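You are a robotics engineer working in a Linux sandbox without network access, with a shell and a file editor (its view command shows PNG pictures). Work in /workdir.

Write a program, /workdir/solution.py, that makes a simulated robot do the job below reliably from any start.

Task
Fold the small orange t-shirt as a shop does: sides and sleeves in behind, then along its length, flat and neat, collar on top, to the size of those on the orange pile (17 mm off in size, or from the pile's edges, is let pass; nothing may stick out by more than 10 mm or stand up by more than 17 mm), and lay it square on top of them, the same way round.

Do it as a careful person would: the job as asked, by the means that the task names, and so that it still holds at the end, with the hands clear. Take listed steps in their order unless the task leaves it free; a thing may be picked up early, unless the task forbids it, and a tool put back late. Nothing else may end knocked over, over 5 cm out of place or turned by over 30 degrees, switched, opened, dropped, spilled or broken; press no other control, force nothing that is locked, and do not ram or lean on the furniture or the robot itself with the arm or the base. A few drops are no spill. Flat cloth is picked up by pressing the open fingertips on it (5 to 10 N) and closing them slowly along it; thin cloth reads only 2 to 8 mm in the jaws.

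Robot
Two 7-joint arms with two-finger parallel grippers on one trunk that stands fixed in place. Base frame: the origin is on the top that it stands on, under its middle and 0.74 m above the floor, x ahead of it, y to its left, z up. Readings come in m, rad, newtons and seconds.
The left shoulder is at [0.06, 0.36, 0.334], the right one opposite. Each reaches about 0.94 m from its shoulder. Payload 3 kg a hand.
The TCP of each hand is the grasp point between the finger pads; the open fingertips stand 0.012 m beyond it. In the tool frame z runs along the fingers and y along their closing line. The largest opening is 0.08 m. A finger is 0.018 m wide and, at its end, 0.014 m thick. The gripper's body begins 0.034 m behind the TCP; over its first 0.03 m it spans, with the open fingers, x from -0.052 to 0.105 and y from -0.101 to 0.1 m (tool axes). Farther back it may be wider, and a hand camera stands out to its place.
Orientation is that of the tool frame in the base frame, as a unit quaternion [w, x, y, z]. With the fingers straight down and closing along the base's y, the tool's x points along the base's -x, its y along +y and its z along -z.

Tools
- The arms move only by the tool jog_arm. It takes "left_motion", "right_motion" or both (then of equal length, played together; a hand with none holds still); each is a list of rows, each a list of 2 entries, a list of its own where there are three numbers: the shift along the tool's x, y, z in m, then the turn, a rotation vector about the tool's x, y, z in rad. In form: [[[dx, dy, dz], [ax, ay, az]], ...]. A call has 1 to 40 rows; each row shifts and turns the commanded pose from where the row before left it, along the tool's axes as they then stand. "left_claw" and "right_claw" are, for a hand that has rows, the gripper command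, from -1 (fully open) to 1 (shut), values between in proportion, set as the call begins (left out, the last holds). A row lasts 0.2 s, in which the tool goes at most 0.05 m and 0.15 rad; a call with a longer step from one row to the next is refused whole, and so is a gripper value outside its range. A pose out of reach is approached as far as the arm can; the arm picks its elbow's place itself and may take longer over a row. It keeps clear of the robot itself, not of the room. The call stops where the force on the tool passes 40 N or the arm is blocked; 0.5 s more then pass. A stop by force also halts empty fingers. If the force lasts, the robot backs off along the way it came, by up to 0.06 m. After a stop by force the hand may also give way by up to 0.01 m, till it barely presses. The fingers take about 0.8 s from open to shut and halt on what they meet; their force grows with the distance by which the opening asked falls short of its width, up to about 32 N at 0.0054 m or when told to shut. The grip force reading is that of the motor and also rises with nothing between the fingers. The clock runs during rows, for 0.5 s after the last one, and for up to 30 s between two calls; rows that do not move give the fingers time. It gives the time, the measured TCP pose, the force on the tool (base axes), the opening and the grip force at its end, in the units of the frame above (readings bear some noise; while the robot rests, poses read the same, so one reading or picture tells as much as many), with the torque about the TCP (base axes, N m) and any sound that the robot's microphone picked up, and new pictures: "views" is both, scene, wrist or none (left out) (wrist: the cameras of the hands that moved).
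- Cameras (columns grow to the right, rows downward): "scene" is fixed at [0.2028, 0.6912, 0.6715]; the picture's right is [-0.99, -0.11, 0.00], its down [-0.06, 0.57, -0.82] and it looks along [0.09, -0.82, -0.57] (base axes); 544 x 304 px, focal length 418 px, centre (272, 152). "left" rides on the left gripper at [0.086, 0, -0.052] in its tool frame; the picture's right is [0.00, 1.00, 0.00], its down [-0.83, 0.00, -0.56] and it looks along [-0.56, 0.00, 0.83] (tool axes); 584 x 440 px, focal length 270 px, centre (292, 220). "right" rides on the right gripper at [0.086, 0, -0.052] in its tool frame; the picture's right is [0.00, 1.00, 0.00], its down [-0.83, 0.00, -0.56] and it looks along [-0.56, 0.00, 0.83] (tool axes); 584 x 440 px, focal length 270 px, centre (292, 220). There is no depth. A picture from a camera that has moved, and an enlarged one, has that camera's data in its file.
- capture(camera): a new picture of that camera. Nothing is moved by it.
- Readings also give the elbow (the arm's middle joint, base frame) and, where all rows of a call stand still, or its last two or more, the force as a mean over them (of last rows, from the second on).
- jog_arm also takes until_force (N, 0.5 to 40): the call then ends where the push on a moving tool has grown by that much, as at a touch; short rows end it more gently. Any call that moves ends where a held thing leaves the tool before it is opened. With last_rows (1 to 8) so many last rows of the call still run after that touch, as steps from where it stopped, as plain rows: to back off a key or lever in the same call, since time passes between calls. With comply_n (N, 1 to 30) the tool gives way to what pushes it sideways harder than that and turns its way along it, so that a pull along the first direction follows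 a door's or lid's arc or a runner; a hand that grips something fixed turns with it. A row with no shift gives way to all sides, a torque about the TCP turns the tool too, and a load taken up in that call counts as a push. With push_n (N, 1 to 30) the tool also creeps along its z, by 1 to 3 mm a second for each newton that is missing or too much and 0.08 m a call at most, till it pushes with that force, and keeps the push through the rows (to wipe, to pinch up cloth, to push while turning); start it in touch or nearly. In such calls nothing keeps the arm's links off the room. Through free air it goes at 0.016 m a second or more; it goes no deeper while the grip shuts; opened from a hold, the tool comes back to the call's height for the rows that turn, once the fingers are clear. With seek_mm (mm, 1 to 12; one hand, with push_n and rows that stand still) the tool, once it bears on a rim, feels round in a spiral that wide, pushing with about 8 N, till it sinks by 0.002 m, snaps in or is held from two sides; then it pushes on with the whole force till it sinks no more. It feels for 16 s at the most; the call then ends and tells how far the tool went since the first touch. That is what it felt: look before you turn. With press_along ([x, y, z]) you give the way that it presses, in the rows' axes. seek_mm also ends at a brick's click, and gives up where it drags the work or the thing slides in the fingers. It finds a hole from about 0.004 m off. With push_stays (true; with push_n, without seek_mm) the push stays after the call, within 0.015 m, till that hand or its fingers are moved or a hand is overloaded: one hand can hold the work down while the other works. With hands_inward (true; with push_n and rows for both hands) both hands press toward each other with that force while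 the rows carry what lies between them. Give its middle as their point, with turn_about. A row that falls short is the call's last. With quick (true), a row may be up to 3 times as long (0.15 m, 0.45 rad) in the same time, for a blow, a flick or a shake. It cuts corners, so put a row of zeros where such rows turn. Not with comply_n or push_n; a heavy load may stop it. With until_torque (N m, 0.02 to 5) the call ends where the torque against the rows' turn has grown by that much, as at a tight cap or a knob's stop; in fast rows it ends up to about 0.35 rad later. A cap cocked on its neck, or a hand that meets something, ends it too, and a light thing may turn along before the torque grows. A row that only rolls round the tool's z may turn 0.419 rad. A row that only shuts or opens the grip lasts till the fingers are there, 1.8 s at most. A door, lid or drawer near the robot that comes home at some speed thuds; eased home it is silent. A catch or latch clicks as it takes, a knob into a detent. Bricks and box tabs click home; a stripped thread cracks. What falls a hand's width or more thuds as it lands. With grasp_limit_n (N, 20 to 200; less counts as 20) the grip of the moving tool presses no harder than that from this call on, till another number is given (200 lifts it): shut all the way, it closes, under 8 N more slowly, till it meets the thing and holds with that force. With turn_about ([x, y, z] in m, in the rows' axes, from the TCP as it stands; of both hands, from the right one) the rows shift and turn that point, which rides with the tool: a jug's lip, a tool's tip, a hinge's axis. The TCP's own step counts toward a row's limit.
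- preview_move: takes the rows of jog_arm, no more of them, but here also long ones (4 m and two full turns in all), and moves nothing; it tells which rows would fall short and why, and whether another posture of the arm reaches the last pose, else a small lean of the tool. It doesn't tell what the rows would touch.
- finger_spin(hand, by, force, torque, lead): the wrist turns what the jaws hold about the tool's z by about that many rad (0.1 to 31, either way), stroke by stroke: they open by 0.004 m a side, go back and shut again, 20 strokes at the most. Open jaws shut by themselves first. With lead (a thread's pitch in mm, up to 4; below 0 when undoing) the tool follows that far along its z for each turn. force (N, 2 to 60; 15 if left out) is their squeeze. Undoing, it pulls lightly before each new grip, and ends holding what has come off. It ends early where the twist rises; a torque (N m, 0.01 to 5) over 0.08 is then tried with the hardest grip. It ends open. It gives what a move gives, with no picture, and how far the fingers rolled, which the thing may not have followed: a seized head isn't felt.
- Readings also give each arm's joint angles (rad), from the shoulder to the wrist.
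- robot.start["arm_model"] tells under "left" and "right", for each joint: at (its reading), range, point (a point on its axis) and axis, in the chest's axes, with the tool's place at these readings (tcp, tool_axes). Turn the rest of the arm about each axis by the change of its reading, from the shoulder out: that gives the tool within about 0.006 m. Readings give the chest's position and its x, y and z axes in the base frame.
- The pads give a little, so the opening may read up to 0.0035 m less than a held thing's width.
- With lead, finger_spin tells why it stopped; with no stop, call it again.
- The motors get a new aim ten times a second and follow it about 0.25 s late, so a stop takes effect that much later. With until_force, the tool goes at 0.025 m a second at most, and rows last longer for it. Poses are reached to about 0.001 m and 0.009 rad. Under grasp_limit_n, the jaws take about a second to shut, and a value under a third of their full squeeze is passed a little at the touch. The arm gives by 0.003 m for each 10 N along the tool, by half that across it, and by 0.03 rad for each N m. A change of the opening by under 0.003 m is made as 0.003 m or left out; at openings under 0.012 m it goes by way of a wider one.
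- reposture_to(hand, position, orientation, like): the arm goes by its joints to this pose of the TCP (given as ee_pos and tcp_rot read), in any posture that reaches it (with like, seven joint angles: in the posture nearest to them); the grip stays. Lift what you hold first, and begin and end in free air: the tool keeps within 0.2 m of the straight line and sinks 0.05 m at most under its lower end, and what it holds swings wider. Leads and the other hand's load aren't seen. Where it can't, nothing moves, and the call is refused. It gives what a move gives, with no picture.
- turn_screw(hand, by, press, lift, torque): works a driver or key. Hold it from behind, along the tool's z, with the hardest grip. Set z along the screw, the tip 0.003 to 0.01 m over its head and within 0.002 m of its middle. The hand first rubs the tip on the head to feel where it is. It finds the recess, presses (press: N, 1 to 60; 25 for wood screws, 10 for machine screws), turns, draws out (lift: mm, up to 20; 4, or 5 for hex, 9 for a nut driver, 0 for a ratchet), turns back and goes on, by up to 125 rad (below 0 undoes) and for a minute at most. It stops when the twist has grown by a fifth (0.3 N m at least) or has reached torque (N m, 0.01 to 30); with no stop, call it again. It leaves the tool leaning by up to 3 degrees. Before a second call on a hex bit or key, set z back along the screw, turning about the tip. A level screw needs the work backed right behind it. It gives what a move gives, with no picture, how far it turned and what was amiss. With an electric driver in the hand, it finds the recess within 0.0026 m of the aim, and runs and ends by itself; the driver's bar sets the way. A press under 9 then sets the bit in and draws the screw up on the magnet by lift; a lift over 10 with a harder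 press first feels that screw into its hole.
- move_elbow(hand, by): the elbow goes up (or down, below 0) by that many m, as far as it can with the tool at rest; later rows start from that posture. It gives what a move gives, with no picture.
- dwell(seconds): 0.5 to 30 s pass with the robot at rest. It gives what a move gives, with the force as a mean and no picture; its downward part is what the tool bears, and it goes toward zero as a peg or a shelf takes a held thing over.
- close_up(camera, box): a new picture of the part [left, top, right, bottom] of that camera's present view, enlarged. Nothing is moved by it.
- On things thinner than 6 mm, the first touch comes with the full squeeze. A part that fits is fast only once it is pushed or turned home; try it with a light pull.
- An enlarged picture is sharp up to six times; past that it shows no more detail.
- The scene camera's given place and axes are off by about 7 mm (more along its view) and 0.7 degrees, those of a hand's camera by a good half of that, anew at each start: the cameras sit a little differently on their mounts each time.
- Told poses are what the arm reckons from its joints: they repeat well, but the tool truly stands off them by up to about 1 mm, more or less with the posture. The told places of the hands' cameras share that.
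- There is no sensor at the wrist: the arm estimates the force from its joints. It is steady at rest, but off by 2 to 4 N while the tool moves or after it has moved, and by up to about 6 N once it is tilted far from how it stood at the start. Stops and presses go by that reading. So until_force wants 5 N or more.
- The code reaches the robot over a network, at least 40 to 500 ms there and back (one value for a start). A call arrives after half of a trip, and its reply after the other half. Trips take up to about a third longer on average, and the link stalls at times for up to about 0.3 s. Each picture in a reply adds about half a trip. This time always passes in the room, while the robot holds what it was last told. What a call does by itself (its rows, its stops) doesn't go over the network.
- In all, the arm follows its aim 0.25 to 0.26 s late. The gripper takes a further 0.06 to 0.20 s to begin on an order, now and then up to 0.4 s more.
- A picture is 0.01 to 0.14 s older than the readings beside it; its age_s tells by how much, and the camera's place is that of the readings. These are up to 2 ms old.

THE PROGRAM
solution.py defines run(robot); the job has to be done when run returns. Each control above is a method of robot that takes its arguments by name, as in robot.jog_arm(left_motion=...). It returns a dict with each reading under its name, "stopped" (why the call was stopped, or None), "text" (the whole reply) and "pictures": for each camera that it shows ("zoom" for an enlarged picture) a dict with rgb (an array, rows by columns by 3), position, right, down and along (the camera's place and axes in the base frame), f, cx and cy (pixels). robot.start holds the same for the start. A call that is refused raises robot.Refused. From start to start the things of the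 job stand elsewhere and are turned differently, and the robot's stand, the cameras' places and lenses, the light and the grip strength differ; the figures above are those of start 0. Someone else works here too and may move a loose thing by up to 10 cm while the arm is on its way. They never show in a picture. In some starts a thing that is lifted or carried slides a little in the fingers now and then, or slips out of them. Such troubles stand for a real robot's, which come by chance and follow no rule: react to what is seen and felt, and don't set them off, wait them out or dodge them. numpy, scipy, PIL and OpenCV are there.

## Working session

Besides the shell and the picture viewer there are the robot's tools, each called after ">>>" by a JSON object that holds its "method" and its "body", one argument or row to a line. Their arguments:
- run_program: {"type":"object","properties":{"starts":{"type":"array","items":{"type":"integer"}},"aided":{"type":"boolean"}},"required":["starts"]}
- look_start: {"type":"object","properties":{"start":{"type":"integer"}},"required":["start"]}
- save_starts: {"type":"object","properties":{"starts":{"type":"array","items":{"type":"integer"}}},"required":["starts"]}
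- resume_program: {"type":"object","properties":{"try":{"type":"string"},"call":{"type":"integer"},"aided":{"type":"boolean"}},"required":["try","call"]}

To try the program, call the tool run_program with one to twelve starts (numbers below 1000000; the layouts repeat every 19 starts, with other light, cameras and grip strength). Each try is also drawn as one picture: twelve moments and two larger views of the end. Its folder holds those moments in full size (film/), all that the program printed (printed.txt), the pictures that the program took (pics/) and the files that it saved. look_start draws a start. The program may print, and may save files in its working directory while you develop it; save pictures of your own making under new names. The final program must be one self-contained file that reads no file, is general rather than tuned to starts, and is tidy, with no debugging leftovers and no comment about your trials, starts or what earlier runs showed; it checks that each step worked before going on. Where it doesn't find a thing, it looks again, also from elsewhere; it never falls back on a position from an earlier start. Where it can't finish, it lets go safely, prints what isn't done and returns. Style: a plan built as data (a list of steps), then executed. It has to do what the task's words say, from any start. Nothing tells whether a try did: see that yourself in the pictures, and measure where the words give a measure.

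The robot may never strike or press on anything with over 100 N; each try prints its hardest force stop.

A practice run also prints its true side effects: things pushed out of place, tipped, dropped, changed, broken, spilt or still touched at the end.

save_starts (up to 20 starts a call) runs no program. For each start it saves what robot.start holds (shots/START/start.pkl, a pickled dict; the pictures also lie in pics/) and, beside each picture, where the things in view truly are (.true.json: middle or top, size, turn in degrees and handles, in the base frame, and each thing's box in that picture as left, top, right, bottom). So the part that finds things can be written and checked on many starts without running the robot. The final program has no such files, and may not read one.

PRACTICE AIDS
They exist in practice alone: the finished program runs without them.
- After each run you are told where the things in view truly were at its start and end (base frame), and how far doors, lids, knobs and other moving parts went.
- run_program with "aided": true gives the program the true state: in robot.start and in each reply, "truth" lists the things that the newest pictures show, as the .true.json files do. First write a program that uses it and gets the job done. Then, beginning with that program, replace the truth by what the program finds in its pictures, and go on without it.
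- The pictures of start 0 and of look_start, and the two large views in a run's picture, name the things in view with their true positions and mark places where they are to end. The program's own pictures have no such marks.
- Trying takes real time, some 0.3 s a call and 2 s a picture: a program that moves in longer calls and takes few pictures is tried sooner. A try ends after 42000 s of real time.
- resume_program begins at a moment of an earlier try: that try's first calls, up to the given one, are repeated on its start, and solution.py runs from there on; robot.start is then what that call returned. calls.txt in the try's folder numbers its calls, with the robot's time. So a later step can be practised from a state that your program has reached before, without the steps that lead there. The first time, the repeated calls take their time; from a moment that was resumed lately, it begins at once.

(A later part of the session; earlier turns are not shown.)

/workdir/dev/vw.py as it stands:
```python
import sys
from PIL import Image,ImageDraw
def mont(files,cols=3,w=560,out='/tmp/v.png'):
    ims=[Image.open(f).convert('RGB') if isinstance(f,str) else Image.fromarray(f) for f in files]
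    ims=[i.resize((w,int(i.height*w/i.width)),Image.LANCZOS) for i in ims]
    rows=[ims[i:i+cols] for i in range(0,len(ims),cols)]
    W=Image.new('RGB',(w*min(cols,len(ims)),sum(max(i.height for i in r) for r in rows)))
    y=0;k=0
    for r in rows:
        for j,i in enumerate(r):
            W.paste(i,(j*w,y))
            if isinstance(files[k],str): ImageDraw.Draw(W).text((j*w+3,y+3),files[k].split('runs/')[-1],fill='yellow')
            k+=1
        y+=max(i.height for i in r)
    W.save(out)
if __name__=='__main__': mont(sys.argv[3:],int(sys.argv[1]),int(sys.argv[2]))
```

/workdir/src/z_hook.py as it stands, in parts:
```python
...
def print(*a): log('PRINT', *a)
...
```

```bash
cd /workdir; sed -n 1,420p src/c_job.py
```

```text
# ---------------------------------------------------------------- the job

LENGTH = 0.425               # the flat shirt, from hem to collar
HALF_BODY = 0.155            # ... from its middle to a side seam
HALF_SPAN = 0.25             # ... and to the tip of a sleeve
SLEEVE_ALONG = 0.315         # from the hem to the tip of a sleeve
HEM_GRIP, SLEEVE_GRIP = 0.018, 0.315  # from the hem to the hands that hold one side
SHOULDER_IN = 0.177          # from the tip of a sleeve to where the side fold meets the shoulder
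HEM_IN = 0.062               # from a corner of the hem to where it meets the hem
BITE = 0.027                 # of cloth from an edge that a pinch takes in
FOLD_ROUND = 0.009           # by which a side fold bulges beyond its line
FOLD_ROLL = 0.016            # by which the collar's half shortens when the folded shirt is turned over
PILE_X = 0.59                # where both hands reach the pile
BOARD_HALF = 0.115           # of the board under the pile, across

PARKED = {LEFT: (point(0.62, 0.08, 0.32), facing(-30)),
          RIGHT: (point(0.03, -0.60, 0.30), facing(-20))}

Step = namedtuple("Step", "name action again_from")


class Job:
    """What is known of the table, and where the work is to be done on it."""

    def __init__(self, robot):
        self.rig = Rig(robot, table_angle=45.0)
        self.table_edge = None       # y of the open edge
        self.clear_to = None         # x up to which the table is needed
        self.site = None             # hem's middle of the flat shirt, toward the collar
        self.strip_site = None       # the same once both sides are folded
        self.pile = None
        self.pushed = 0.0            # how far the board is from its own place
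        self.flat = None             # the shirt as last seen flat
        self.packet = None           # fold's middle of the folded shirt, toward the collar

    def choose_sites(self, table_end):
        """Work as near the open edge as may be, where both arms have room, and leave room for the pile."""
        edge, self.clear_to = max(self.table_edge, -0.39), min(0.58, table_end - 0.18)
        sleeve = Frame(point(self.clear_to - 0.405, edge + 0.022), 171)
        self.site = Frame(sleeve.at(-SLEEVE_ALONG, HALF_SPAN), sleeve.angle)
        self.strip_site = Frame(point(self.clear_to - 0.11, edge + 0.11), 180)

    def park(self, *hands):
        for hand in hands:
            if np.linalg.norm(self.rig.position(hand) - PARKED[hand][0]) > 0.01:
                self.rig.travel(hand, *PARKED[hand])

    def on_table(self, place, margin=0.04):
        return point(place[0], max(place[1], self.table_edge + margin), place[2])

    def see_shirt(self, hand, centre, half, height, yaw, slant=0.0, z=0.006):
        """Look for the shirt at a place; where it isn't seen, once more from higher up."""
        try:
            return find_shirt(self.rig.look(hand, centre, half, height, yaw, slant), self.pile, centre, z)
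        except Setback:
            return find_shirt(self.rig.look(hand, centre, 0.45, 0.5, yaw, slant), self.pile, centre, z)

    def see_pile(self):
        """Find the pile anew from straight above it, widening the view if it has gone."""
        for half, height in ((0.2, 0.34), (0.4, 0.5), (0.2, 0.34)):
            frame = self.pile.frame
            found = find_pile(self.rig.look(LEFT, frame.origin, half, height, frame.angle - 90))
            if found is not None:
                self.pile = found
                if span(found.frame.origin - frame.origin) < 0.04:
                    return found
        raise Setback("the pile is not in view")


def survey(job):
    """Find the mat, the table's edge and the pile, and choose where to fold."""
    rig = job.rig
    rig.shift({hand: [0 * UP] for hand in HANDS}, opening=0.08)
    job.park(RIGHT)
    for centre in (point(0.40, -0.18), point(0.55, -0.12), point(0.45, -0.28)):
        picture = rig.look(LEFT, centre, 0.6, 0.55, -90)
        job.pile = find_pile(picture)
        if job.pile is not None:
            break
    else:
        raise Setback("the pile is not in view")
    angle, job.table_edge, table_end = find_mat(picture)
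    if abs(angle) > 2:
        rig.axes = turn(UP, angle) @ rig.axes
        raise Setback("the table stands turned")
    job.choose_sites(table_end)
    job.park(LEFT)


def find_heap(job):
    return job.see_shirt(RIGHT, point(0.24, -0.2), 0.45, 0.52, 0)


def bring_into_reach(job):
    """If the shirt lies at the robot's foot, press on it and slide it out onto the mat."""
    rig, goal = job.rig, point(0.215, -0.16)
    middle = find_heap(job).middle
    if middle[0] < goal[0] - 0.03:
        lead = 0.03 * heading(bearing(goal - middle))
        rig.travel(RIGHT, level(middle + lead, 0.16), facing(bearing(lead)))
        rig.move({RIGHT: [(level(middle + lead, 0.07), None)]}, step=0.02)
        rig.press([RIGHT], 4)
        rig.move({RIGHT: [(level(goal + lead, rig.position(RIGHT)[2]), None)]}, step=0.015, push_n=4)
        rig.shift({RIGHT: [0.12 * UP]})


def can_pinch(job, points):
    """Which of these places the right hand gets to, clear of the edge, the robot and the pile."""
    def beyond(place, distance):
        return np.linalg.norm(points[..., :2] - place[:2], axis=-1) > distance

    return ((points[..., 1] > job.table_edge + 0.012) & beyond(point(0, 0), 0.17)
            & beyond(job.rig.shoulder(RIGHT), 0.295) & beyond(job.pile.frame.origin, 0.19))


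def pick_up(job):
    """Lift the shirt by the tip of a sleeve; if none shows, by the end that was last drawn out."""
    rig = job.rig
    shirt = find_heap(job)
    size = np.abs(shirt.points - shirt.middle[:2]).max()
    shirt = job.see_shirt(RIGHT, shirt.middle, 1.2 * size + 0.07, min(0.2 + 1.2 * size, 0.52), 0, z=0.003)
    allowed = can_pinch(job, shirt.points)
    if not allowed.any():
        raise Setback("the shirt lies out of reach")
    tips = [cuff for cuff in shirt.cuffs() if can_pinch(job, cuff[0])] + [shirt.tip(heading(20), allowed)]
    tip, way = tips[0]
    rig.pinch_corner(RIGHT, tip, way, 0)
    rig.move({RIGHT: [(level(tip, 0.1), None), (level(shirt.middle, 0.35), None),
                      (point(0.12, -0.24, 0.6), facing(-50))]})


def push_board(job, distance):
    """Slide the board with the pile away from the robot, or toward it, by its edge."""
    rig, start = job.rig, job.pile.frame
    way = np.sign(distance) * start.across
    hand = leaning(facing(start.angle + 90), -way, 8)
    begin = start.origin - (BOARD_HALF + 0.04) * way + 0.0155 * UP
    end = begin + (0.031 + abs(distance)) * way
    rig.travel(LEFT, begin + 0.14 * UP, hand)
    rig.move({LEFT: [(begin + 0.06 * UP, hand)]})
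    if rig.move({LEFT: [(begin, None)]}, step=0.005, until_force=12):
        rig.shift({LEFT: [0.12 * UP]})
        raise Setback("the fingers met something beside the board")
    rig.move({LEFT: [(end, None)]}, step=0.012)
    rig.shift({LEFT: [-0.02 * way, -0.03 * way + 0.15 * UP]})
    job.pile = job.pile._replace(frame=Frame(start.origin + abs(distance) * way, start.angle))
    job.pushed += (job.see_pile().frame.origin - start.origin) @ start.across


def room_lacking(job):
    """How far the board must slide for the hands to clear the pile at the hem."""
    frame = job.pile.frame
    nearest = min(frame.at(end * job.pile.length / 2, -job.pile.width / 2)[0] for end in (-1, 1))
    return (job.clear_to - nearest) / frame.across[0]


def make_room(job):
    if room_lacking(job) > 0:
        job.see_pile()
        if room_lacking(job) > 0.005:
            push_board(job, room_lacking(job) + 0.005)
        if room_lacking(job) > 0.015:
            raise Setback("the pile is still in the way")
    job.park(LEFT)


def draw_out(job):
    """Lower the hanging shirt on a shallow path, so that its lowest corner trails behind."""
    start, end = point(0.51, -0.1, 0.56), job.on_table(point(0.1, -0.35, 0.19))
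    job.rig.move({RIGHT: [(start + 0.04 * UP, facing(-50)), (start, facing(-50))]}, rest=3)
    job.rig.move({RIGHT: [(level(start + part * (end - start), start[2] + part ** 1.4 * (end - start)[2]), facing(-50))
                          for part in (0.25, 0.5, 0.75, 1.0)]}, step=0.04)


def take_tip(job, hand, guess, toward, yaw, check):
    """Pinch the outermost point of the cloth toward a bearing, looking anew after a miss."""
    for tries_left in (2, 1, 0):
        shirt = job.see_shirt(hand, guess, 0.2, 0.3, yaw, slant=18)
        tip, way = shirt.tip(heading(toward))
        if tip[1] < job.table_edge + 0.012:
            raise Setback("the corner hangs over the table's edge")
        check(tip)
        way = heading(toward + np.clip(wrap(bearing(way) - toward), -35, 35))
        try:
            return job.rig.pinch_corner(hand, tip, way, yaw)
        except Setback:
            if not tries_left:
                raise
            job.rig.shift({hand: [0.1 * UP]})
            job.rig.shift({hand: [0.02 * UP]}, opening=0.08)
            guess = tip


def take_hem_corner(job):
    def far_enough(tip):
        if span(tip - job.rig.position(RIGHT)) < 0.25:
            raise Setback("the right hand does not hold a corner")

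    take_tip(job, LEFT, point(0.4, -0.17), 31, -59, far_enough)


def lay_doubled(job):
    """Stretch the diagonal and lay the shirt down doubled, with a free sleeve trailing."""
    rig, line, way = job.rig, heading(-82), heading(8)
    gap = min(np.linalg.norm(rig.position(LEFT) - rig.position(RIGHT)), 0.37)
    start, turned = point(0.21, -0.05, 0.38), {LEFT: facing(-12), RIGHT: facing(8)}
    rig.follow([{LEFT: (place, facing(yaw)), RIGHT: (place + gap * heading(toward), facing(yaw + 15))}
                for place, yaw, toward in ((point(0.42, -0.08, 0.24), -50, -140), (point(0.36, -0.05, 0.36), -30, -115),
                                           (start, -10, -82))])
    rig.move({RIGHT: [(start + 0.45 * line, None)]}, step=0.005, until_force=6)
    gap = span(rig.position(RIGHT) - rig.position(LEFT)) - 0.015
    path = [level(start + ahead * way, z) for ahead, z in ((0.0, 0.33), (0.06, 0.29), (0.17, 0.2))]
    rig.move({LEFT: [(place, turned[LEFT]) for place in path + [point(0.47, -0.06, 0.12)]],
              RIGHT: [(place + gap * line, turned[RIGHT]) for place in path]
              + [(point(0.46, -0.44, 0.12), turned[RIGHT])]}, step=0.035)
    rig.move({RIGHT: [(job.on_table(point(0.44, -0.42, 0.045)), None)]}, step=0.035)
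    rig.release({RIGHT: 0.005 * line}, opening=0.04)


def take_other_sleeve(job):
    def sticks_out(tip):
        if (tip - level(job.rig.position(LEFT))) @ heading(151) < 0.075:
            raise Setback("the left hand does not hold the hem")

    take_tip(job, RIGHT, point(0.25, -0.16), 151, 40, sticks_out)


def lay_flat(job):
    """Hang the shirt by one side, lay it out and fold that side over in the same sweep."""
    rig, site = job.rig, job.site
    upright = facing(site.angle - 180)
    grips = {LEFT: (HEM_GRIP, HALF_BODY - BITE), RIGHT: (SLEEVE_GRIP, HALF_SPAN - BITE)}
    drop = HALF_SPAN - HALF_BODY
    # Turning the sleeve keeps the collar from curling under.
    twists = {LEFT: 0, RIGHT: 55}
    # Way left to its place in the spread shirt, height, lean and part of the turn of the hand that has the sleeve.
    sweep = [(0.343, 0.515, 0, 1), (0.583, 0.505, 0, 1), (0.583, 0.465, 0, 1), (0.458, 0.425, 0, 1),
             (0.253, 0.31, 10, 1), (0.115, 0.215, 24, 0.4)]
    stations = [{hand: (site.at(grips[hand][0], grips[hand][1] - short + lower * min(short / 0.25, 1), z - lower),
                        leaning(facing(site.angle - 180 + part * twists[hand]), -site.across, lean * (hand == RIGHT)))
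                 for hand, lower in ((LEFT, drop), (RIGHT, 0.0))} for short, z, lean, part in sweep]
    # Place across the shirt, height and lean of the left hand and of the right while they fold.
    hem_end, sleeve_end = (job.pile.width - 2 * FOLD_ROUND - grips[hand][1] for hand in HANDS)
    fold = [((0.095, 0.085, 0), (0.137, 0.175, 28)), ((0.10, 0.05, 0), (0.115, 0.135, 26)),
            ((0.08, 0.045, 3), (0.035, 0.11, 18)), ((hem_end + 0.01, 0.033, 6), (sleeve_end + 0.03, 0.065, 15)),
            ((hem_end, 0.024, 8), (sleeve_end, 0.028, 15))]
    stations += [{hand: (site.at(grips[hand][0], across, z), leaning(upright, -site.across, lean))
                  for hand, (across, z, lean) in zip(HANDS, row)} for row in fold]
    rise = {hand: (level(0.7 * rig.position(hand) + 0.3 * stations[0][hand][0], 0.18), None) for hand in HANDS}
    rig.follow([rise] + stations[:2], rest=1)
    rig.follow(stations[2:], step=0.032)
    rig.release({hand: -0.02 * site.across for hand in HANDS})


Flat = namedtuple("Flat", "frame hem_corner sleeve_tip fault")


def read_flat(job, shirt):
    """Measure the shirt that lies with one side folded; `fault` tells what is wrong with it."""
    site, width = job.site, job.pile.width
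    hem, _ = shirt.ends(site, 0.05)
    fold = shirt.edge(site, 1, hem + 0.04, hem + 0.32)
    frame = Frame(site.at(hem, fold.offset + fold.slope * hem - width / 2),
                  site.angle - np.degrees(np.arctan(fold.slope)))
    hem, top = shirt.ends(frame, 0.06)
    frame = Frame(frame.at(hem, 0), frame.angle)
    seam = shirt.edge(frame, -1, 0.05, 0.18)
    corner = np.array(frame.local(shirt.tip(heading(frame.angle + 135))[0]))
    sleeve = np.array(frame.local(shirt.tip(heading(frame.angle + 70))[0]))
    along, across = frame.local(shirt.view.points)
    chest = (along > 0.13) & (along < 0.31) & (np.abs(across + 0.01) < 0.06)
    faults = {
        "it lies face up": (~shirt.view.orange[chest]).mean() > 0.03,
        "its length is off": abs(top - hem - LENGTH) > 0.025,
        "the fold is crooked": fold.wobble > 0.012 or abs(seam.slope) > 0.1,
        "the fold is off its line": abs(seam.offset + 0.12 * seam.slope + HALF_BODY) > 0.022,
        "the hem's corner is tucked in": span(corner - (0.0, seam.offset)) > 0.028,
        "the sleeve is not spread": span(sleeve - (SLEEVE_ALONG, seam.offset + 0.3 * seam.slope - 0.1)) > 0.04}
    return Flat(frame, corner, sleeve, ", ".join(fault for fault, found in faults.items() if found))


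def see_flat(job):
    job.park(RIGHT)
    shirt = job.see_shirt(LEFT, job.site.at(0.2, -0.06), 0.3, 0.48, -90)
    job.flat = read_flat(job, shirt)
    hem, sleeve = job.flat.frame.at(*job.flat.hem_corner), job.flat.frame.at(*job.flat.sleeve_tip)
    if not 0.22 < span(sleeve - hem) < 0.39 or min(hem[1], sleeve[1]) < job.table_edge - 0.025:
        raise Setback("the shirt has not opened out")
    return shirt, hem, sleeve


def pinch_side(job, hem, other, other_yaw):
    """Pinch the free side, with the left hand at the hem and with the right at another place."""
    grips = {LEFT: (job.on_table(hem, 0.008), facing(job.flat.frame.angle - 180)),
             RIGHT: (job.on_table(other, 0.008), facing(other_yaw))}
    job.rig.approach({hand: (place + 0.12 * UP, rotation) for hand, (place, rotation) in grips.items()})
    job.rig.pinch(grips)


def take_fold_line(job):
    """Pinch up a ridge at both ends of the line where the free side is to be folded."""
    shirt, corner, sleeve = see_flat(job)
    frame = job.flat.frame
    hem, shoulder = shirt.round_from(corner, HEM_IN)[0], shirt.round_from(sleeve, -SHOULDER_IN)[0]
    pinch_side(job, hem + 0.014 * frame.along, shoulder - 0.014 * frame.along, frame.angle)


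def lay_folded(job):
    """Hang the shirt taut by that line and lay it on its other face, with the side on top."""
    rig, site, edge = job.rig, job.site, job.pile.width / 2

    def station(short, z, lean=0, gap=0.378):
        """By the way that is left to the fold's place, the height, and the right hand's lean."""
        return {LEFT: (site.at(0.014, edge - short, z), leaning(facing(site.angle - 180), -site.across, lean / 3)),
                RIGHT: (site.at(0.014 + gap, edge - short, z), leaning(facing(site.angle), -site.across, lean))}

    lift = [(0.2, 0.12, 0, 0.36), (0.2, 0.3), (0.3, 0.41), (0.47, 0.41)]
    sweep = [(0.47, 0.39), (0.41, 0.35), (0.28, 0.26, 8), (0.15, 0.16, 18), (0.06, 0.085, 22),
             (0.012, 0.045, 22), (0.004, 0.032, 22), (0.012, 0.022, 22, 0.374)]
    rig.follow([station(*row) for row in lift], step=0.04, rest=4)
    rig.follow([station(*row) for row in sweep], step=0.03)
    rig.release({LEFT: -0.012 * site.along, RIGHT: 0.012 * site.along})


def check_flat(job):
    see_flat(job)
    if job.flat.fault:
        print("Laying the shirt anew:", job.flat.fault)
        return take_fold_line
    return None


def take_free_side(job):
    frame, corner, tip = job.flat[:3]
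    pinch_side(job, frame.at(*corner + (HEM_GRIP, 0.007)), frame.at(*tip + (-0.006, 0.008)), frame.angle - 180)


def fold_second_side(job):
    """Draw the shirt to the table's edge by the held side, then fold that side over."""
    rig, site, half = job.rig, job.strip_site, job.pile.width / 2
    upright, paths = facing(site.angle - 180), {}
    for hand, along, lean, height in ((LEFT, HEM_GRIP, 15, 0.028), (RIGHT, SLEEVE_GRIP, 30, 0.042)):
        across = job.flat.frame.local(rig.position(hand))[1]
        line = half - FOLD_ROUND
        radius = -across - (BITE - 0.007) - line
        paths[hand] = [(level(rig.position(hand), 0.025), None), (site.at(along, -line - radius, 0.025), upright)]
        for part in np.linspace(0, 1, 7)[1:]:
            z = 0.02 + 0.8 * radius * np.sin(np.pi * part) + (height - 0.02) * part
            paths[hand].append((site.at(along, -line - radius * np.cos(np.pi * part), z),
                                leaning(upright, site.across, lean * part)))
    rig.move(paths, step=0.028)
    rig.release({hand: 0.022 * site.across for hand in HANDS})


def read_strip(shirt, guess, length):
    """Frame (at the end nearer the pile), length and width of the shirt with both sides in."""
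    begin, _ = shirt.ends(guess, 0.04)
    left, right = (shirt.edge(guess, side, begin + 0.03, begin + length - 0.05) for side in (-1, 1))
    slope, offset = (left.slope + right.slope) / 2, (left.offset + right.offset) / 2
    frame = Frame(guess.at(begin, offset + slope * begin), guess.angle - np.degrees(np.arctan(slope)))
    begin, end = shirt.ends(frame, 0.06)
    width = right.offset - left.offset + (right.slope - left.slope) * length / 2
    return Frame(frame.at(begin, 0), frame.angle), end - begin, width


def fold_hem_up(job):
    """With both hands, fold the hem over toward the collar to the length of the pile."""
    rig = job.rig
    job.park(RIGHT)
    shirt = job.see_shirt(LEFT, job.strip_site.at(0.2, 0), 0.26, 0.42, -90, z=0.01)
    frame, length, width = read_strip(shirt, job.strip_site, LENGTH)
    if abs(width - job.pile.width) > 0.025:
        raise Setback(f"the sides are folded to a width of {width:.3f} m")
    half = 0.073
    rig.approach(abreast(frame, 0.006, 0.13, 0.11, -11))
    rig.pinch(abreast(frame, 0.006, 0.002, half, -11))
    drawn = Frame(frame.at(-0.06, 0), frame.angle)
    fold = length - job.pile.length - FOLD_ROLL
    radius = fold - 0.01
    rig.follow([abreast(frame, 0.006, 0.032, half), abreast(drawn, 0.006, 0.032, half)]
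               + [abreast(drawn, fold - radius * np.cos(np.pi * part) - 0.04 * part,
                          0.028 + 0.66 * radius * np.sin(np.pi * part) + 0.014 * part, half, 12 * part)
                  for part in np.linspace(0, 1, 9)[1:]], step=0.032)
    rig.release({hand: 0.033 * frame.along for hand in HANDS})
    rig.shift({RIGHT: [-0.1 * frame.across]})
    job.packet = Frame(drawn.at(fold, 0), frame.angle)
    job.park(RIGHT)


def see_packet(job):
    """Frame (at its fold) and length of the folded shirt on the mat."""
    shirt = job.see_shirt(LEFT, job.packet.at(0.12, 0), 0.19, 0.32, -90, z=0.015)
    frame, length, width = read_strip(shirt, job.packet, job.pile.length)
    if abs(length - job.pile.length - FOLD_ROLL) > 0.03 or abs(width - job.pile.width) > 0.03:
        raise Setback(f"the folded shirt measures {length:.3f} by {width:.3f} m")
    return frame, length


def slide(job, start, goal, top, lean=0.0):
    """Press the spread fingers of both hands on the folded shirt and slide it to another frame."""
    rig, half = job.rig, 0.071
    rig.approach(abreast(start, 0, top + 0.09, 0.11, lean=lean))
    rig.follow([abreast(start, 0, top + clear, half, lean=lean) for clear in (0.05, 0.012)], step=0.02)
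    rig.press(HANDS, 6)
    heights = {hand: rig.position(hand)[2] for hand in HANDS}
    parts = np.linspace(0, 1, 4 + int(abs(wrap(goal.angle - start.angle)) / 10))[1:]
    stations = [abreast(start.toward(goal, part), 0, 0, half, lean=lean) for part in parts]
    rig.follow([{hand: (level(place, heights[hand]), rotation) for hand, (place, rotation) in poses.items()}
                for poses in stations], step=0.015, push_n=6)
    rig.shift({LEFT: [0.04 * UP, 0.1 * UP], RIGHT: [0.04 * UP, 0.1 * UP - 0.07 * goal.across]})
    job.park(RIGHT)


def turn_packet(job):
    """Turn the folded shirt on the mat, so that it lies beside the pile, end for end."""
    frame, _ = see_packet(job)
    goal = Frame(point(0.27, -0.195), 186)
    slide(job, Frame(frame.at(0.098, 0), frame.angle - 90), goal, 0.025)
```

```bash
cd /workdir; sed -n 421,900p src/c_job.py
```

```text
    job.packet = Frame(goal.turned(90).at(-0.098, 0), 270)


def fetch_board(job):
    """Bring the pile to where both hands reach it."""
    for _ in range(3):
        frame = job.see_pile().frame
        if abs(frame.origin[0] - PILE_X) < 0.025:
            return
        push_board(job, (PILE_X - frame.origin[0]) / frame.across[0])
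    raise Setback("the pile did not come within reach")


def lay_on_pile(job):
    """Lift the folded shirt by both shoulders, so that it turns over, and lay it on the pile."""
    rig, pile = job.rig, job.pile.frame
    frame, length = see_packet(job)
    collar, half = Frame(frame.at(length, 0), frame.angle + 180), 0.075
    rig.approach(abreast(collar, 0.049, 0.14, half + 0.035, -8))
    rig.pinch(abreast(collar, 0.049, 0.006, half, -8), opening=0.064)
    lift = [(0.06, 0.08), (0.1, 0.16), (0.14, 0.215)]
    fold = -job.pile.length / 2 - 0.012
    rig.follow([abreast(collar, along, z, half) for along, z in lift]
               + [abreast(Frame(collar.at(0.14, 0.07), collar.angle), 0, 0.28, half, lean=4),
                  abreast(pile, fold, 0.29, half, lean=11)], step=0.03, rest=3)
    sweep = [(0.0, 0.25, 0), (0.04, 0.23, 0), (0.1, 0.19, 3), (0.145, 0.145, 6), (0.168, 0.11, 10), (0.178, 0.09, 12)]
    rig.follow([abreast(pile, fold + along, z, half, roll, 11) for along, z, roll in sweep], step=0.02)
    rig.release({hand: 0.025 * pile.along for hand in HANDS}, opening=0.036)
    rig.shift({RIGHT: [point(-0.15, -0.1)]})
    job.park(RIGHT)


def square_up(job):
    """Look at the shirt on the pile and slide it until its edges lie over the pile's."""
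    pile = job.pile.frame
    for _ in range(4):
        laid = find_laid(job.rig.look(LEFT, pile.origin, 0.2, 0.34, pile.angle - 90), job.pile)
        if span(laid.origin - pile.origin) + 0.002 * abs(wrap(laid.angle - pile.angle)) < 0.009:
            return
        slide(job, laid, pile, PILE_TOP + 0.03, 11)
    raise Setback("the shirt does not lie square on the pile")


def return_board(job):
    for _ in range(3):
        if abs(job.pushed) < 0.025:
            break
        job.see_pile()
        push_board(job, -job.pushed)
    if abs(job.pushed) > 0.04:
        raise Setback("the board is not back in its place")
    job.park(LEFT)


PLAN = [
    Step("find the mat and the pile", survey, survey),
    Step("bring the shirt within reach", bring_into_reach, bring_into_reach),
    Step("pick it up by a sleeve", pick_up, bring_into_reach),
    Step("slide the pile out of the way", make_room, pick_up),
    Step("draw the shirt out", draw_out, pick_up),
    Step("take the corner of its hem", take_hem_corner, pick_up),
    Step("lay it down doubled", lay_doubled, pick_up),
    Step("take the other sleeve", take_other_sleeve, pick_up),
    Step("lay it flat and fold one side in", lay_flat, pick_up),
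    Step("take it along the line of the first fold", take_fold_line, pick_up),
    Step("lay it face down with that side folded in", lay_folded, pick_up),
    Step("check that it lies flat", check_flat, pick_up),
    Step("take the other side", take_free_side, pick_up),
    Step("fold the other side in", fold_second_side, pick_up),
    Step("fold it along its length", fold_hem_up, pick_up),
    Step("turn the folded shirt", turn_packet, pick_up),
    Step("bring the pile within reach", fetch_board, fetch_board),
    Step("lay the shirt on the pile", lay_on_pile, pick_up),
    Step("square it up", square_up, square_up),
    Step("slide the pile back", return_board, return_board),
]
MOST_REPEATS = 8


def let_go(job):
    """Put down whatever is held in the middle of the table and take the hands away."""
    rig = job.rig
    spots = {LEFT: point(0.42, -0.1, 0.05), RIGHT: point(0.13, -0.26, 0.05)}
    for _ in range(3):
        try:
            free = [hand for hand in HANDS if hand not in rig.holding]
            for hand in free:
                rig.shift({hand: [0 * UP]}, opening=max(rig.now[hand + "_grip_width"], 0.02))
                rig.shift({hand: [max(0.2 - rig.position(hand)[2], 0) * UP]})
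                rig.shift({hand: [0 * UP]}, opening=0.08)
            job.park(*free)
            if rig.holding:
                rig.move({hand: [(level(spots[hand], max(rig.position(hand)[2], 0.2)), None), (spots[hand], None)]
                          for hand in rig.holding})
                rig.release({hand: 0 * UP for hand in rig.holding}, opening=0.05)
            return job.park(*HANDS)
        except Setback as setback:
            print("While letting go:", setback)


def run(robot):
    job = Job(robot)
    actions = [step.action for step in PLAN]
    index, repeats = 0, 0
    while index < len(PLAN):
        step = PLAN[index]
        try:
            back_to = step.action(job)
        except Setback as setback:
            print(f"Could not {step.name}: {setback}.")
            let_go(job)
            back_to = step.again_from
        repeats += back_to is not None
        if repeats > MOST_REPEATS:
            let_go(job)
            print("Not done:", "; ".join(left.name for left in PLAN[index:]))
            return
        index = index + 1 if back_to is None else actions.index(back_to)
    print("The shirt is folded and lies on the pile.")
```

```bash
cd /workdir; cat src/z_hook.py; cat src/t_late.py; cat src/t_batch.py; cat src/mk.sh; cat dev/res.py; cat dev/lg.sh; cat dev/v2.py; ls dev; ls runs | tail -20; ls runs/038_start0
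```

```text
# ================================================================ DEVELOPMENT HOOK
import pickle, time, traceback, builtins
np.set_printoptions(precision=3, suppress=True, linewidth=200)
DBG = dict(n=0, calls=0, step='', t0=time.time())
def log(*a):
    with open('log.txt', 'a') as f: builtins.print(*a, file=f)
def print(*a): log('PRINT', *a)
def _truth(rig):
    t = rig.now.get('truth') or []
    return t['things'] if isinstance(t, dict) else t
def _shirt(rig):
    for x in _truth(rig):
        if x['name'].startswith('small'):
            return 'open %.2f top %.3f corners %s' % (x['lies_open'], x['top_z'], str(np.array(x['own_corners'] + [x['neck']]) @ rig.axes).replace('\n', ''))
_call = Rig.call
def call(self, tool, **a):
    r = _call(self, tool, **a); DBG['calls'] += 1
    with open('poses.txt', 'a') as f: builtins.print(DBG['calls'], DBG['step'], tool, *[x for h in HANDS for x in (h[0].upper(), self.position(h), np.array(self.now[h + '_joint angles']).round(2), 'w', self.now[h + '_grip_width'], 'F', np.array(self.now[h + '_wrist_force']))], file=f)
    notes = [l for l in r['text'].split('\n') if 'out of reach' in l or 'stopped' in l]
    if notes: log('   note', DBG['calls'], tool, notes)
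    if tool == 'jog_arm' and ('push_n' in a and any(k.endswith('claw') for k in a) or 'until_force' in a):
        log('   touch', DBG['calls'], *[(h[0], self.position(h), self.now[h + '_grip_width'], self.now[h + '_wrist_force']) for h in HANDS if h + '_motion' in a], 'gap %.3f' % span(self.position(LEFT) - self.position(RIGHT)))
    if tool == 'close_up':
        DBG['n'] += 1; name = '%02d_%s' % (DBG['n'], DBG['step'])
        pickle.dump(dict(pic=r['pictures']['zoom'], truth=r.get('truth'), axes=self.axes, hands={h: self.position(h) for h in HANDS}), open(name + '.pkl', 'wb'))
        log('   pic', name, _shirt(self))
    return r
Rig.call = call
_stand = Rig.stand_on
def stand_on(self, grips, opening):
    _stand(self, grips, opening); log('   pinch', {h[0]: (p, round(wrap(yaw_of(R))), 'z%.4f' % self.position(h)[2]) for h, (p, R) in grips.items()})
Rig.stand_on = stand_on
_read_flat = read_flat
def read_flat(job, shirt):
    f = _read_flat(job, shirt); log('   flat', f.frame.origin, round(f.frame.angle, 1), f.hem_corner, f.sleeve_tip, f.fault); return f
_read_strip = read_strip
def read_strip(*a):
    f = _read_strip(*a); log('   strip', f[0].origin, round(f[0].angle, 1), np.array(f[1:])); return f
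_find_laid = find_laid
def find_laid(picture, pile):
    f = _find_laid(picture, pile); log('   laid', np.array(pile.frame.local(f.origin)), round(f.angle - pile.frame.angle), 'pile', pile.frame.origin, round(pile.frame.angle), np.array(pile[1:3])); return f
def snap(job, name, cam='scene', box=None):
    DBG['n'] += 1; rig = job.rig
    r = _call(rig, 'capture', camera=cam) if box is None else _call(rig, 'close_up', camera=cam, box=box); DBG['calls'] += 1
    pickle.dump(dict(pic=next(iter(r['pictures'].values())), truth=r.get('truth'), axes=rig.axes), open('%02d_%s.pkl' % (DBG['n'], name), 'wb')); log('   snap', name, _shirt(rig))
def side_view(job):
    R = facing(20, 35); cam = level(job.pile.frame.origin, 0.16) - 0.27 * heading(20)
    try: job.park(LEFT); job.rig.travel(RIGHT, cam - R @ Rig.CAMERA, R); snap(job, 'side', RIGHT, [120, 90, 464, 350]); job.park(RIGHT)
    except Setback as e: log('   side view failed', e)
def _state(job):
    def enc(v):
        if isinstance(v, Picture): return None
        if isinstance(v, Frame): return ('Frame', v.origin.tolist(), v.angle)
        if isinstance(v, tuple) and hasattr(v, '_fields'): return (type(v).__name__,) + tuple(enc(x) for x in v)
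        return v.tolist() if isinstance(v, (np.ndarray, np.generic)) else v
    return {**{k: enc(v) for k, v in vars(job).items() if k != 'rig'}, 'holding': sorted(job.rig.holding)}
def _wrap(fn):
    def go(job):
        DBG['step'] = fn.__name__; rig = job.rig
        if RESUME and not DBG.get('resumed'):
            if fn.__name__ != RESUME[1]: return None
            DBG['resumed'] = True; DBG['calls'] = RESUME[0]
            def dec(v):
                if isinstance(v, tuple) and v[0] == 'Frame': return Frame(v[1], v[2])
                if isinstance(v, tuple): return globals()[v[0]](*(list(map(dec, v[1:])) + [None])[:len(globals()[v[0]]._fields)])
                return np.array(v) if isinstance(v, list) else v
            st = dict(RESUME[2]); rig.holding = set(st.pop('holding'))
            for k, v in st.items(): setattr(job, k, dec(v))
        log('STEP', fn.__name__, 'call', DBG['calls'], 't=%.0f' % rig.now['time_s'], 'real %.0f' % (time.time() - DBG['t0']), *[(h[0], rig.now[h + '_grip_width']) for h in sorted(rig.holding)])
        with open('states.txt', 'a') as f: builtins.print(DBG['calls'], fn.__name__, _state(job), file=f)
        if fn.__name__ in STOP_AT or time.time() - DBG['t0'] > REAL_LIMIT: raise StopIteration
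        if fn.__name__ == 'return_board' and job.packet is not None: side_view(job)
        return fn(job)
    go.__name__ = fn.__name__
    return go
STOP_AT, REAL_LIMIT, RESUME = (), 1e9, None
_W = {s.action: _wrap(s.action) for s in PLAN}
for _f, _g in _W.items(): globals()[_f.__name__] = _g
PLAN = [Step(s.name, _W[s.action], _W[s.again_from]) for s in PLAN]
_run = run
def run(robot):
    if RESUME: robot.start['arm_model'] = AM
    try: _run(robot)
    except StopIteration: log('STOPPED')
    except Exception: log(traceback.format_exc()); raise
    log('END real %.0f' % (time.time() - DBG['t0']))

_move = Rig.move
def move(rig, paths, **k):
    if DBG['step'] in TRACE and len(next(iter(paths.values()))) > 4:
        class J: pass
        J.rig = rig
        for i in range(len(next(iter(paths.values())))):
            _move(rig, {h: p[i:i + 1] for h, p in paths.items()}, **k); log('   at', rig.position(LEFT), rig.position(RIGHT)); snap(J, 'trace', LEFT)
        return False
    return _move(rig, paths, **k)
Rig.move = move
TRACE = ()
def let_go(job):
    snap(job, 'fail'); raise StopIteration
def square_up_(job):
    DBG['step'] = 'last'; job.rig.look(LEFT, job.pile.frame.origin, 0.2, 0.34, job.pile.frame.angle - 90); side_view(job); raise StopIteration
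PLAN = [s._replace(action=square_up_) if s.name == 'square it up' and 0 else s for s in PLAN]

_release = Rig.release
def release(rig, ways, **k):
    class J: pass
    J.rig = rig
    if DBG['step'] in ('fold_hem_up', 'lay_on_pile'): snap(J, 'held', RIGHT)
    _release(rig, ways, **k)
Rig.release = release

REAL_LIMIT = 3000
_let_go = let_go
def let_go(job):
    if DBG['step'] in ('fold_second_side', 'fold_hem_up', 'turn_packet', 'fetch_board', 'lay_on_pile', 'square_up', 'return_board'):
        snap(job, 'fail'); raise StopIteration
    _let_go(job)
#!/bin/bash
cd /workdir/src; cat a_core.py b_vision.py c_job.py "$@" > ../solution.py
"usage: res.py run_dir call [stop_step ...]  -> dev build that resumes at that call"
import sys,os,subprocess
d,call=sys.argv[1],sys.argv[2]
line=[l for l in open(f'/workdir/runs/{d}/states.txt') if l.split()[0]==call.split(':')[0] and (':' not in call or l.split()[1]==call.split(':')[1])][-1]
n,step,state=line.strip().split(' ',2)
state=state.replace('np.float64','float').replace('np.float32','float')
open('/tmp/res_tail.py','w').write('\n'+open('/workdir/dev/am.py').read()+f'\nRESUME=({n},{step!r},{state})\nSTOP_AT={tuple(sys.argv[3:])!r}\n')
subprocess.run(['/workdir/src/mk.sh','z_hook.py',*os.environ.get('X','').split(),'/tmp/res_tail.py']); print(n,step)
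#!/bin/bash
for d in "$@"; do echo "#### $d"; sed -e 's/array//g; s/corners.*//; s/  */ /g; s/\[ /[/g; s/ \]/]/g; s/ real [0-9]*//' /workdir/runs/$d/log.txt | grep -v "^ pinch\|^ touch" | cut -c1-230; done
"v2.py cols px [o cx cy half z] files : raw pictures, or ortho views in the table frame (x up, y left)"
import sys,pickle,numpy as np,cv2; sys.path.insert(0,'/workdir/dev')
from vw import mont
def proj(p,P):
    d=np.asarray(P,float)-np.array(p['position']); z=np.maximum(d@np.array(p['along']),1e-3)
    return np.stack([p['cx']+p['f']*(d@np.array(p['right']))/z,p['cy']+p['f']*(d@np.array(p['down']))/z],-1)
COL=[(0,255,0),(0,255,0),(0,255,255),(0,255,255),(255,0,255)]
def shirt(d):
    t=d.get('truth') or []
    t=t['things'] if isinstance(t,dict) else t
    t=[x for x in t if x['name'].startswith('small')]
    return np.array(t[0]['own_corners']+[t[0]['neck']]) if t else np.zeros((0,3))
def label(o,f): cv2.putText(o,f.split('runs/')[-1][:-4].replace('start','s'),(3,o.shape[0]-6),0,0.5,(255,255,0),1); return o
def raw(f):
    d=pickle.load(open(f,'rb')); p=d['pic']; o=p['rgb'].copy()
    for k,uv in enumerate(proj(p,shirt(d))): cv2.circle(o,tuple(int(x) for x in np.clip(uv,-99,999)),4,COL[k],1)
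    return label(o,f)
def orth(f,cx,cy,half,z,px):
    d=pickle.load(open(f,'rb')); p=d['pic']; res=2*half/px; x1,y1=cx+half,cy+half
    X,Y=np.meshgrid(x1-res*np.arange(px),y1-res*np.arange(px),indexing='ij')
    uv=(proj(p,np.stack([X,Y,np.full_like(X,z)],-1)@d['axes'].T)-0.5).astype(np.float32)
    o=cv2.remap(p['rgb'],uv[...,0],uv[...,1],cv2.INTER_LINEAR); g=o.copy()
    st=0.05 if half<0.22 else 0.1
    for x in np.arange(-0.8,1,st):
        r=int(round((x1-x)/res)); cv2.line(g,(0,r),(2000,r),(0,255,0),1); r=int(round((y1-x)/res)); cv2.line(g,(r,0),(r,2000),(0,255,0),1)
    o=cv2.addWeighted(o,0.85,g,0.15,0)
    for x in np.arange(-0.8,1,0.1):
        cv2.putText(o,'%.1f'%x,(0,int((x1-x)/res)),0,0.35,(0,255,255)); cv2.putText(o,'%.1f'%x,(int((y1-x)/res),10),0,0.35,(0,255,255))
    for k,q in enumerate(shirt(d)@d['axes']): cv2.circle(o,(int((y1-q[1])/res),int((x1-q[0])/res)),4,COL[k],1)
    return label(o,f)
if __name__=='__main__':
    a=sys.argv; cols,px=int(a[1]),int(a[2])
    ims=[orth(f,*map(float,a[4:8]),px) for f in a[8:]] if a[3]=='o' else [raw(f) for f in a[3:]]
    mont(ims,cols,px)
am.py
base.py
e1.py
e10.py
e11.py
e12.py
e13.py
e14.py
e2.py
e3.py
e4.py
e5.py
e6.py
e7.py
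e8.py
e9.py
fitq.py
kin.py
lay.py
lg.sh
mk.sh
mock.py
ov.py
pv.py
res.py
tab.py
tc.py
tv.py
tvis.py
v2.py
vw.py
031_start15
031_start18
031_start2
031_start3
031_start5
032_start13
032_start16
032_start2
032_start4
032_start5
032_start8
033_start0
034_start0
035_start0
036_start0
037_start11
037_start2
037_start5
037_start7
038_start0
01_fold_hem_up.pkl
02_held.pkl
03_turn_packet.pkl
04_fetch_board.pkl
05_fetch_board.pkl
06_fetch_board.pkl
07_lay_on_pile.pkl
08_held.pkl
09_square_up.pkl
10_square_up.pkl
11_square_up.pkl
12_square_up.pkl
13_side.pkl
14_return_board.pkl
15_fail.pkl
calls.txt
film
film.png
log.txt
pics
poses.txt
printed.txt
solution.py
states.txt
```

View /workdir/start0/pics/000_scene.png

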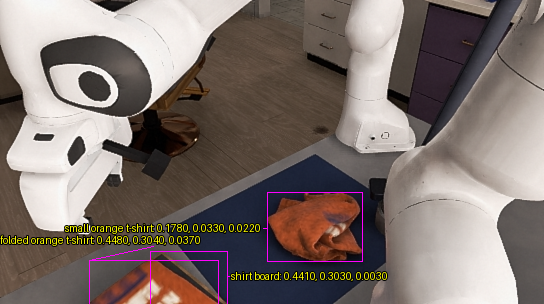

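```bash
cd /workdir; dev/lg.sh 038_start0; cd runs/038_start0; python3 ../../dev/v2.py 3 560 01*.pkl 02*.pkl 03*.pkl 07*.pkl 08*.pkl 09*.pkl 12*.pkl 13*.pkl 14*.pkl; cat printed.txt | head -30
```

```text
#### 038_start0
STEP take_free_side call 103 t=219
STEP fold_second_side call 109 t=228 ('l', 0.0025) ('r', 0.0022)
STEP fold_hem_up call 113 t=238
 pic 01_fold_hem_up open 0.56 top 0.027 
 strip [0.476 -0.236 0.] 179.2 [0.43 0.193]
 snap held open 0.31 top 0.053 
STEP turn_packet call 129 t=268
 pic 03_turn_packet open 0.32 top 0.044 
 strip [0.359 -0.226 0.] 176.2 [0.244 0.197]
STEP fetch_board call 138 t=288
 pic 04_fetch_board open 0.32 top 0.044 
 pic 05_fetch_board open 0.32 top 0.044 
 pic 06_fetch_board open 0.32 top 0.044 
STEP lay_on_pile call 149 t=311
 pic 07_lay_on_pile open 0.32 top 0.044 
 strip [0.264 -0.096 0.] 269.7 [0.242 0.2]
 snap held open 0.22 top 0.111 
STEP square_up call 165 t=352
 pic 09_square_up open 0.25 top 0.101 
 laid [0. 0.002] -6 pile [0.594 -0.104 0.] 108 [0.226 0.188]
 pic 10_square_up open 0.27 top 0.094 
 laid [0.002 0.002] -4 pile [0.594 -0.104 0.] 108 [0.226 0.188]
 pic 11_square_up open 0.27 top 0.093 
 laid [0.002 0.002] -4 pile [0.594 -0.104 0.] 108 [0.226 0.188]
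 pic 12_square_up open 0.27 top 0.093 
 laid [0. 0.] -4 pile [0.594 -0.104 0.] 108 [0.226 0.188]
STEP return_board call 194 t=418
 snap side open 0.27 top 0.093 
 pic 14_return_board open 0.27 top 0.093 
 note 203 jog_arm ["stopped in row 13 (left hand): the force on the tool changed by as much as was asked; the commanded pose now lies on the row's line, as far along as the tool got"]
PRINT Could not slide the pile back: the fingers met something beside the board.
 snap fail open 0.27 top 0.093 
STOPPED
END
```

View /tmp/v.png

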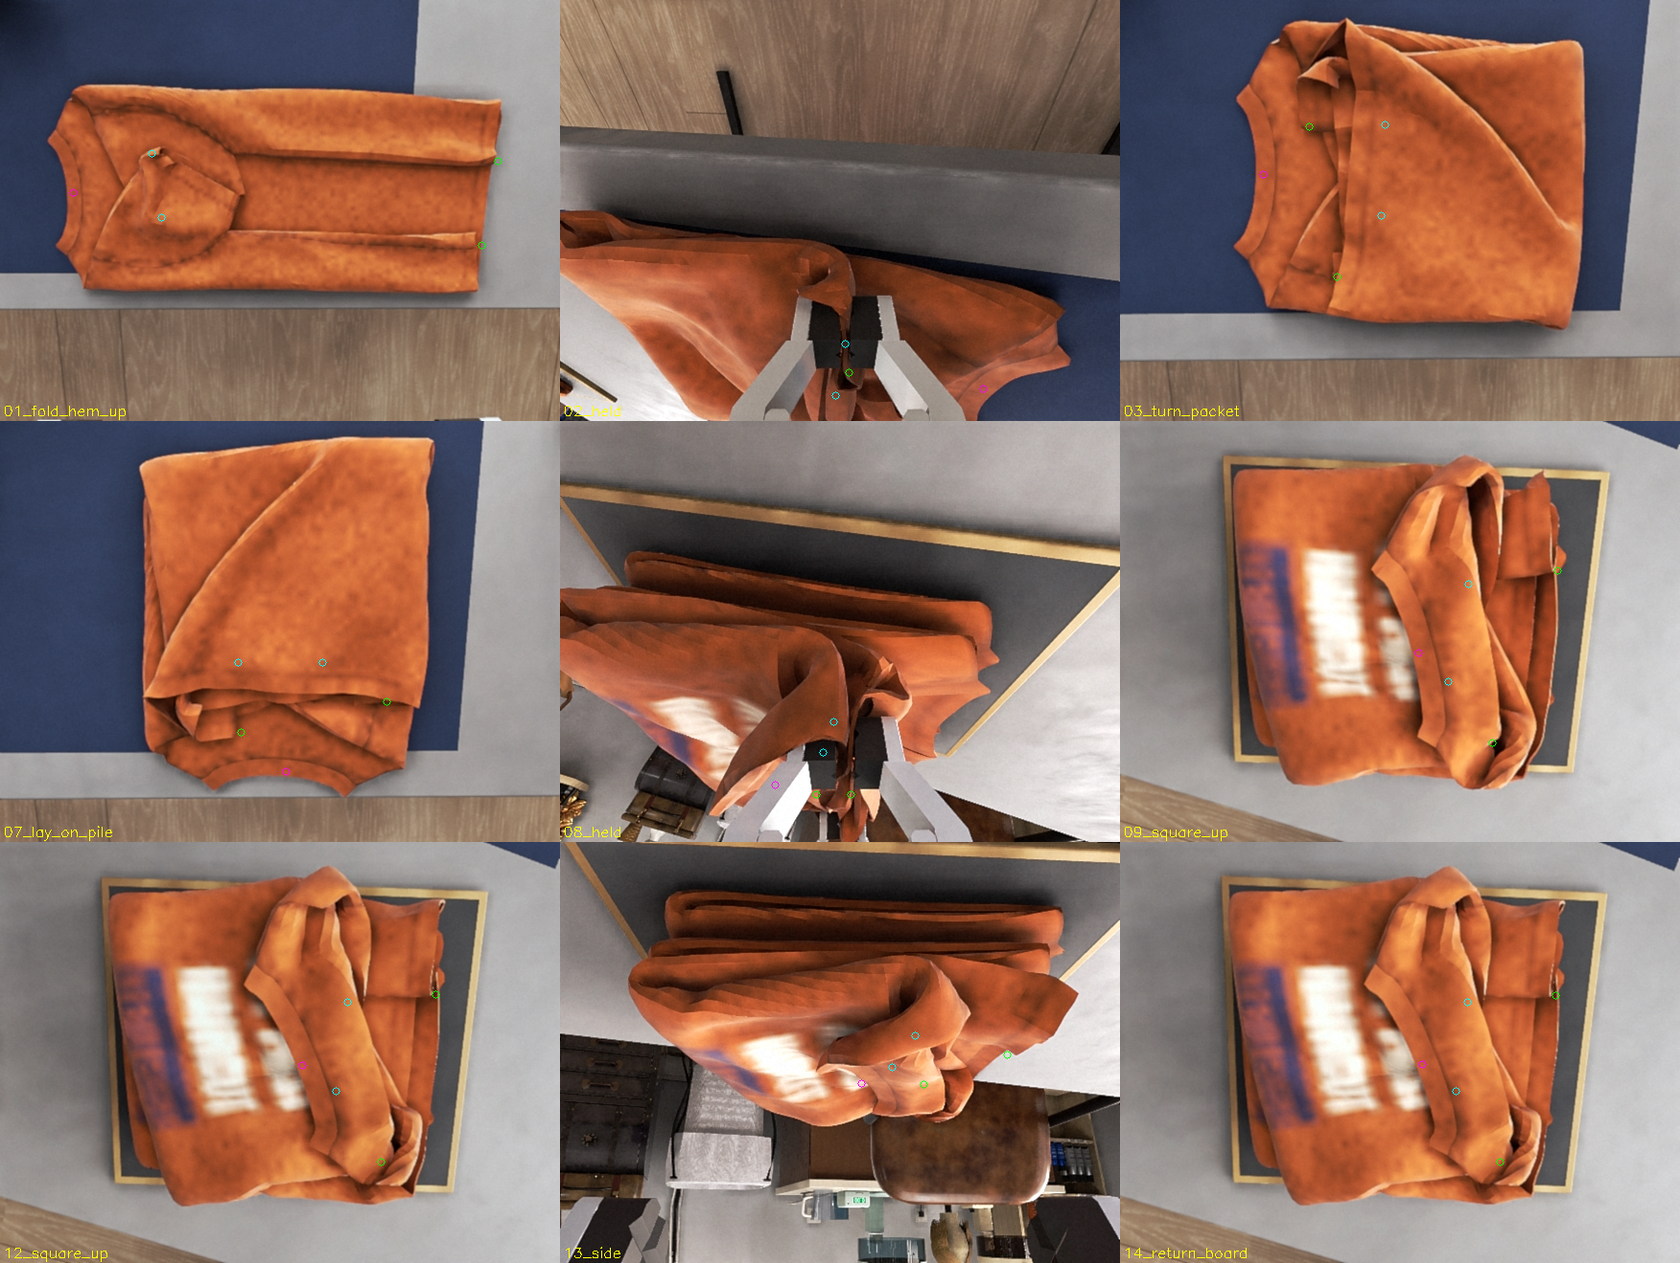

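```bash
cd /workdir/runs; ls */*turn_packet.pkl */*square_up.pkl */*lay_on_pile.pkl */*side.pkl 2>/dev/null | tr '\n' ' '; python3 - <<'E'
import pickle
d=pickle.load(open('/workdir/runs/038_start0/09_square_up.pkl','rb'))
t=d['truth']; t=t['things'] if isinstance(t,dict) else t
for x in t: print(x)
E
```

```text
022_start0/08_take_free_side.pkl 022_start0/09_take_free_side.pkl 022_start0/10_take_free_side.pkl 022_start0/15_lay_on_pile.pkl 022_start15/06_take_free_side.pkl 022_start15/07_take_free_side.pkl 022_start15/12_take_free_side.pkl 022_start18/08_take_free_side.pkl 022_start2/10_take_free_side.pkl 022_start2/15_take_free_side.pkl 022_start3/09_take_free_side.pkl 022_start3/14_take_free_side.pkl 022_start3/15_take_free_side.pkl 023_start0/01_take_free_side.pkl 024_start0/01_take_free_side.pkl 024_start0/06_turn_packet.pkl 024_start0/08_lay_on_pile.pkl 024_start0/16_side.pkl 025_start0/01_take_free_side.pkl 025_start0/02_take_free_side.pkl 025_start0/10_take_free_side.pkl 025_start0/11_take_free_side.pkl 025_start0/12_take_free_side.pkl 026_start0/01_take_free_side.pkl 026_start0/02_take_free_side.pkl 027_start0/01_take_free_side.pkl 027_start0/02_take_free_side.pkl 027_start0/03_take_free_side.pkl 027_start0/04_take_free_side.pkl 028_start0/01_take_free_side.pkl 028_start0/02_take_free_side.pkl 028_start0/03_take_free_side.pkl 029_start0/01_take_free_side.pkl 030_start0/01_take_free_side.pkl 030_start0/03_take_free_side.pkl 030_start0/05_take_free_side.pkl 030_start0/07_take_free_side.pkl 030_start0/09_take_free_side.pkl 030_start0/11_take_free_side.pkl 030_start0/13_take_free_side.pkl 031_start0/27_take_free_side.pkl 031_start15/20_take_free_side.pkl 031_start15/21_take_free_side.pkl 031_start15/23_turn_packet.pkl 031_start15/27_lay_on_pile.pkl 031_start2/16_take_free_side.pkl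 031_start2/17_take_free_side.pkl 031_start2/18_take_free_side.pkl 031_start3/13_take_free_side.pkl 031_start3/14_take_free_side.pkl 031_start3/15_take_free_side.pkl 031_start3/16_take_free_side.pkl 031_start3/17_take_free_side.pkl 031_start3/18_take_free_side.pkl 031_start3/19_take_free_side.pkl 031_start5/25_take_free_side.pkl 031_start5/26_take_free_side.pkl 035_start0/07_turn_packet.pkl 035_start0/11_lay_on_pile.pkl 038_start0/03_turn_packet.pkl 038_start0/07_lay_on_pile.pkl 038_start0/09_square_up.pkl 038_start0/10_square_up.pkl 038_start0/11_square_up.pkl 038_start0/12_square_up.pkl 038_start0/13_side.pkl {'name': 'small orange t-shirt', 'centre': [0.495, 0.349, 0.063], 'corners': [[0.536, 0.22, 0.06], [0.601, 0.406, 0.066], [0.461, 0.467, 0.079], [0.373, 0.303, 0.071]], 'top_z': 0.101, 'own_corners': [[0.396, 0.357, 0.082], [0.471, 0.445, 0.055], [0.442, 0.34, 0.059], [0.48, 0.392, 0.057]], 'lies_open': 0.25, 'neck': [0.49, 0.364, 0.077]}
{'name': 'folded orange t-shirt', 'centre': [0.488, 0.349, 0.037], 'size': [0.189, 0.229, 0.021], 'yaw': 62.0, 'tilt': 0, 'foot_top_z': [0.027, 0.048]}
{'name': 'folded orange t-shirt', 'centre': [0.474, 0.348, 0.016], 'size': [0.189, 0.229, 0.021], 'yaw': 60.0, 'tilt': 0, 'foot_top_z': [0.004, 0.028]}
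{'name': 'shirt board', 'centre': [0.481, 0.347, 0.003], 'size': [0.23, 0.28, 0.006], 'yaw': 61.0, 'tilt': 0, 'foot_top_z': [0.0, 0.006]}
```

```bash
cd /workdir/runs; ls 024_start0; python3 ../dev/v2.py 4 460 024_start0/0[5-9]*.pkl 024_start0/1[0-6]*.pkl 031_start15/22*.pkl 031_start15/23_turn_packet.pkl 035_start0/07_turn_packet.pkl 022_start0/15_lay_on_pile.pkl
```

```text
01_take_free_side.pkl
02_fold_hem_up.pkl
03_return_board.pkl
04_return_board.pkl
05_return_board.pkl
06_turn_packet.pkl
07_turned.pkl
08_lay_on_pile.pkl
09_pinched.pkl
10_lifted.pkl
11_lifted.pkl
12_above.pkl
13_laid.pkl
14_laid.pkl
15_check_pile.pkl
16_side.pkl
calls.txt
film
film.png
log.txt
pics
printed.txt
solution.py
states.txt
```

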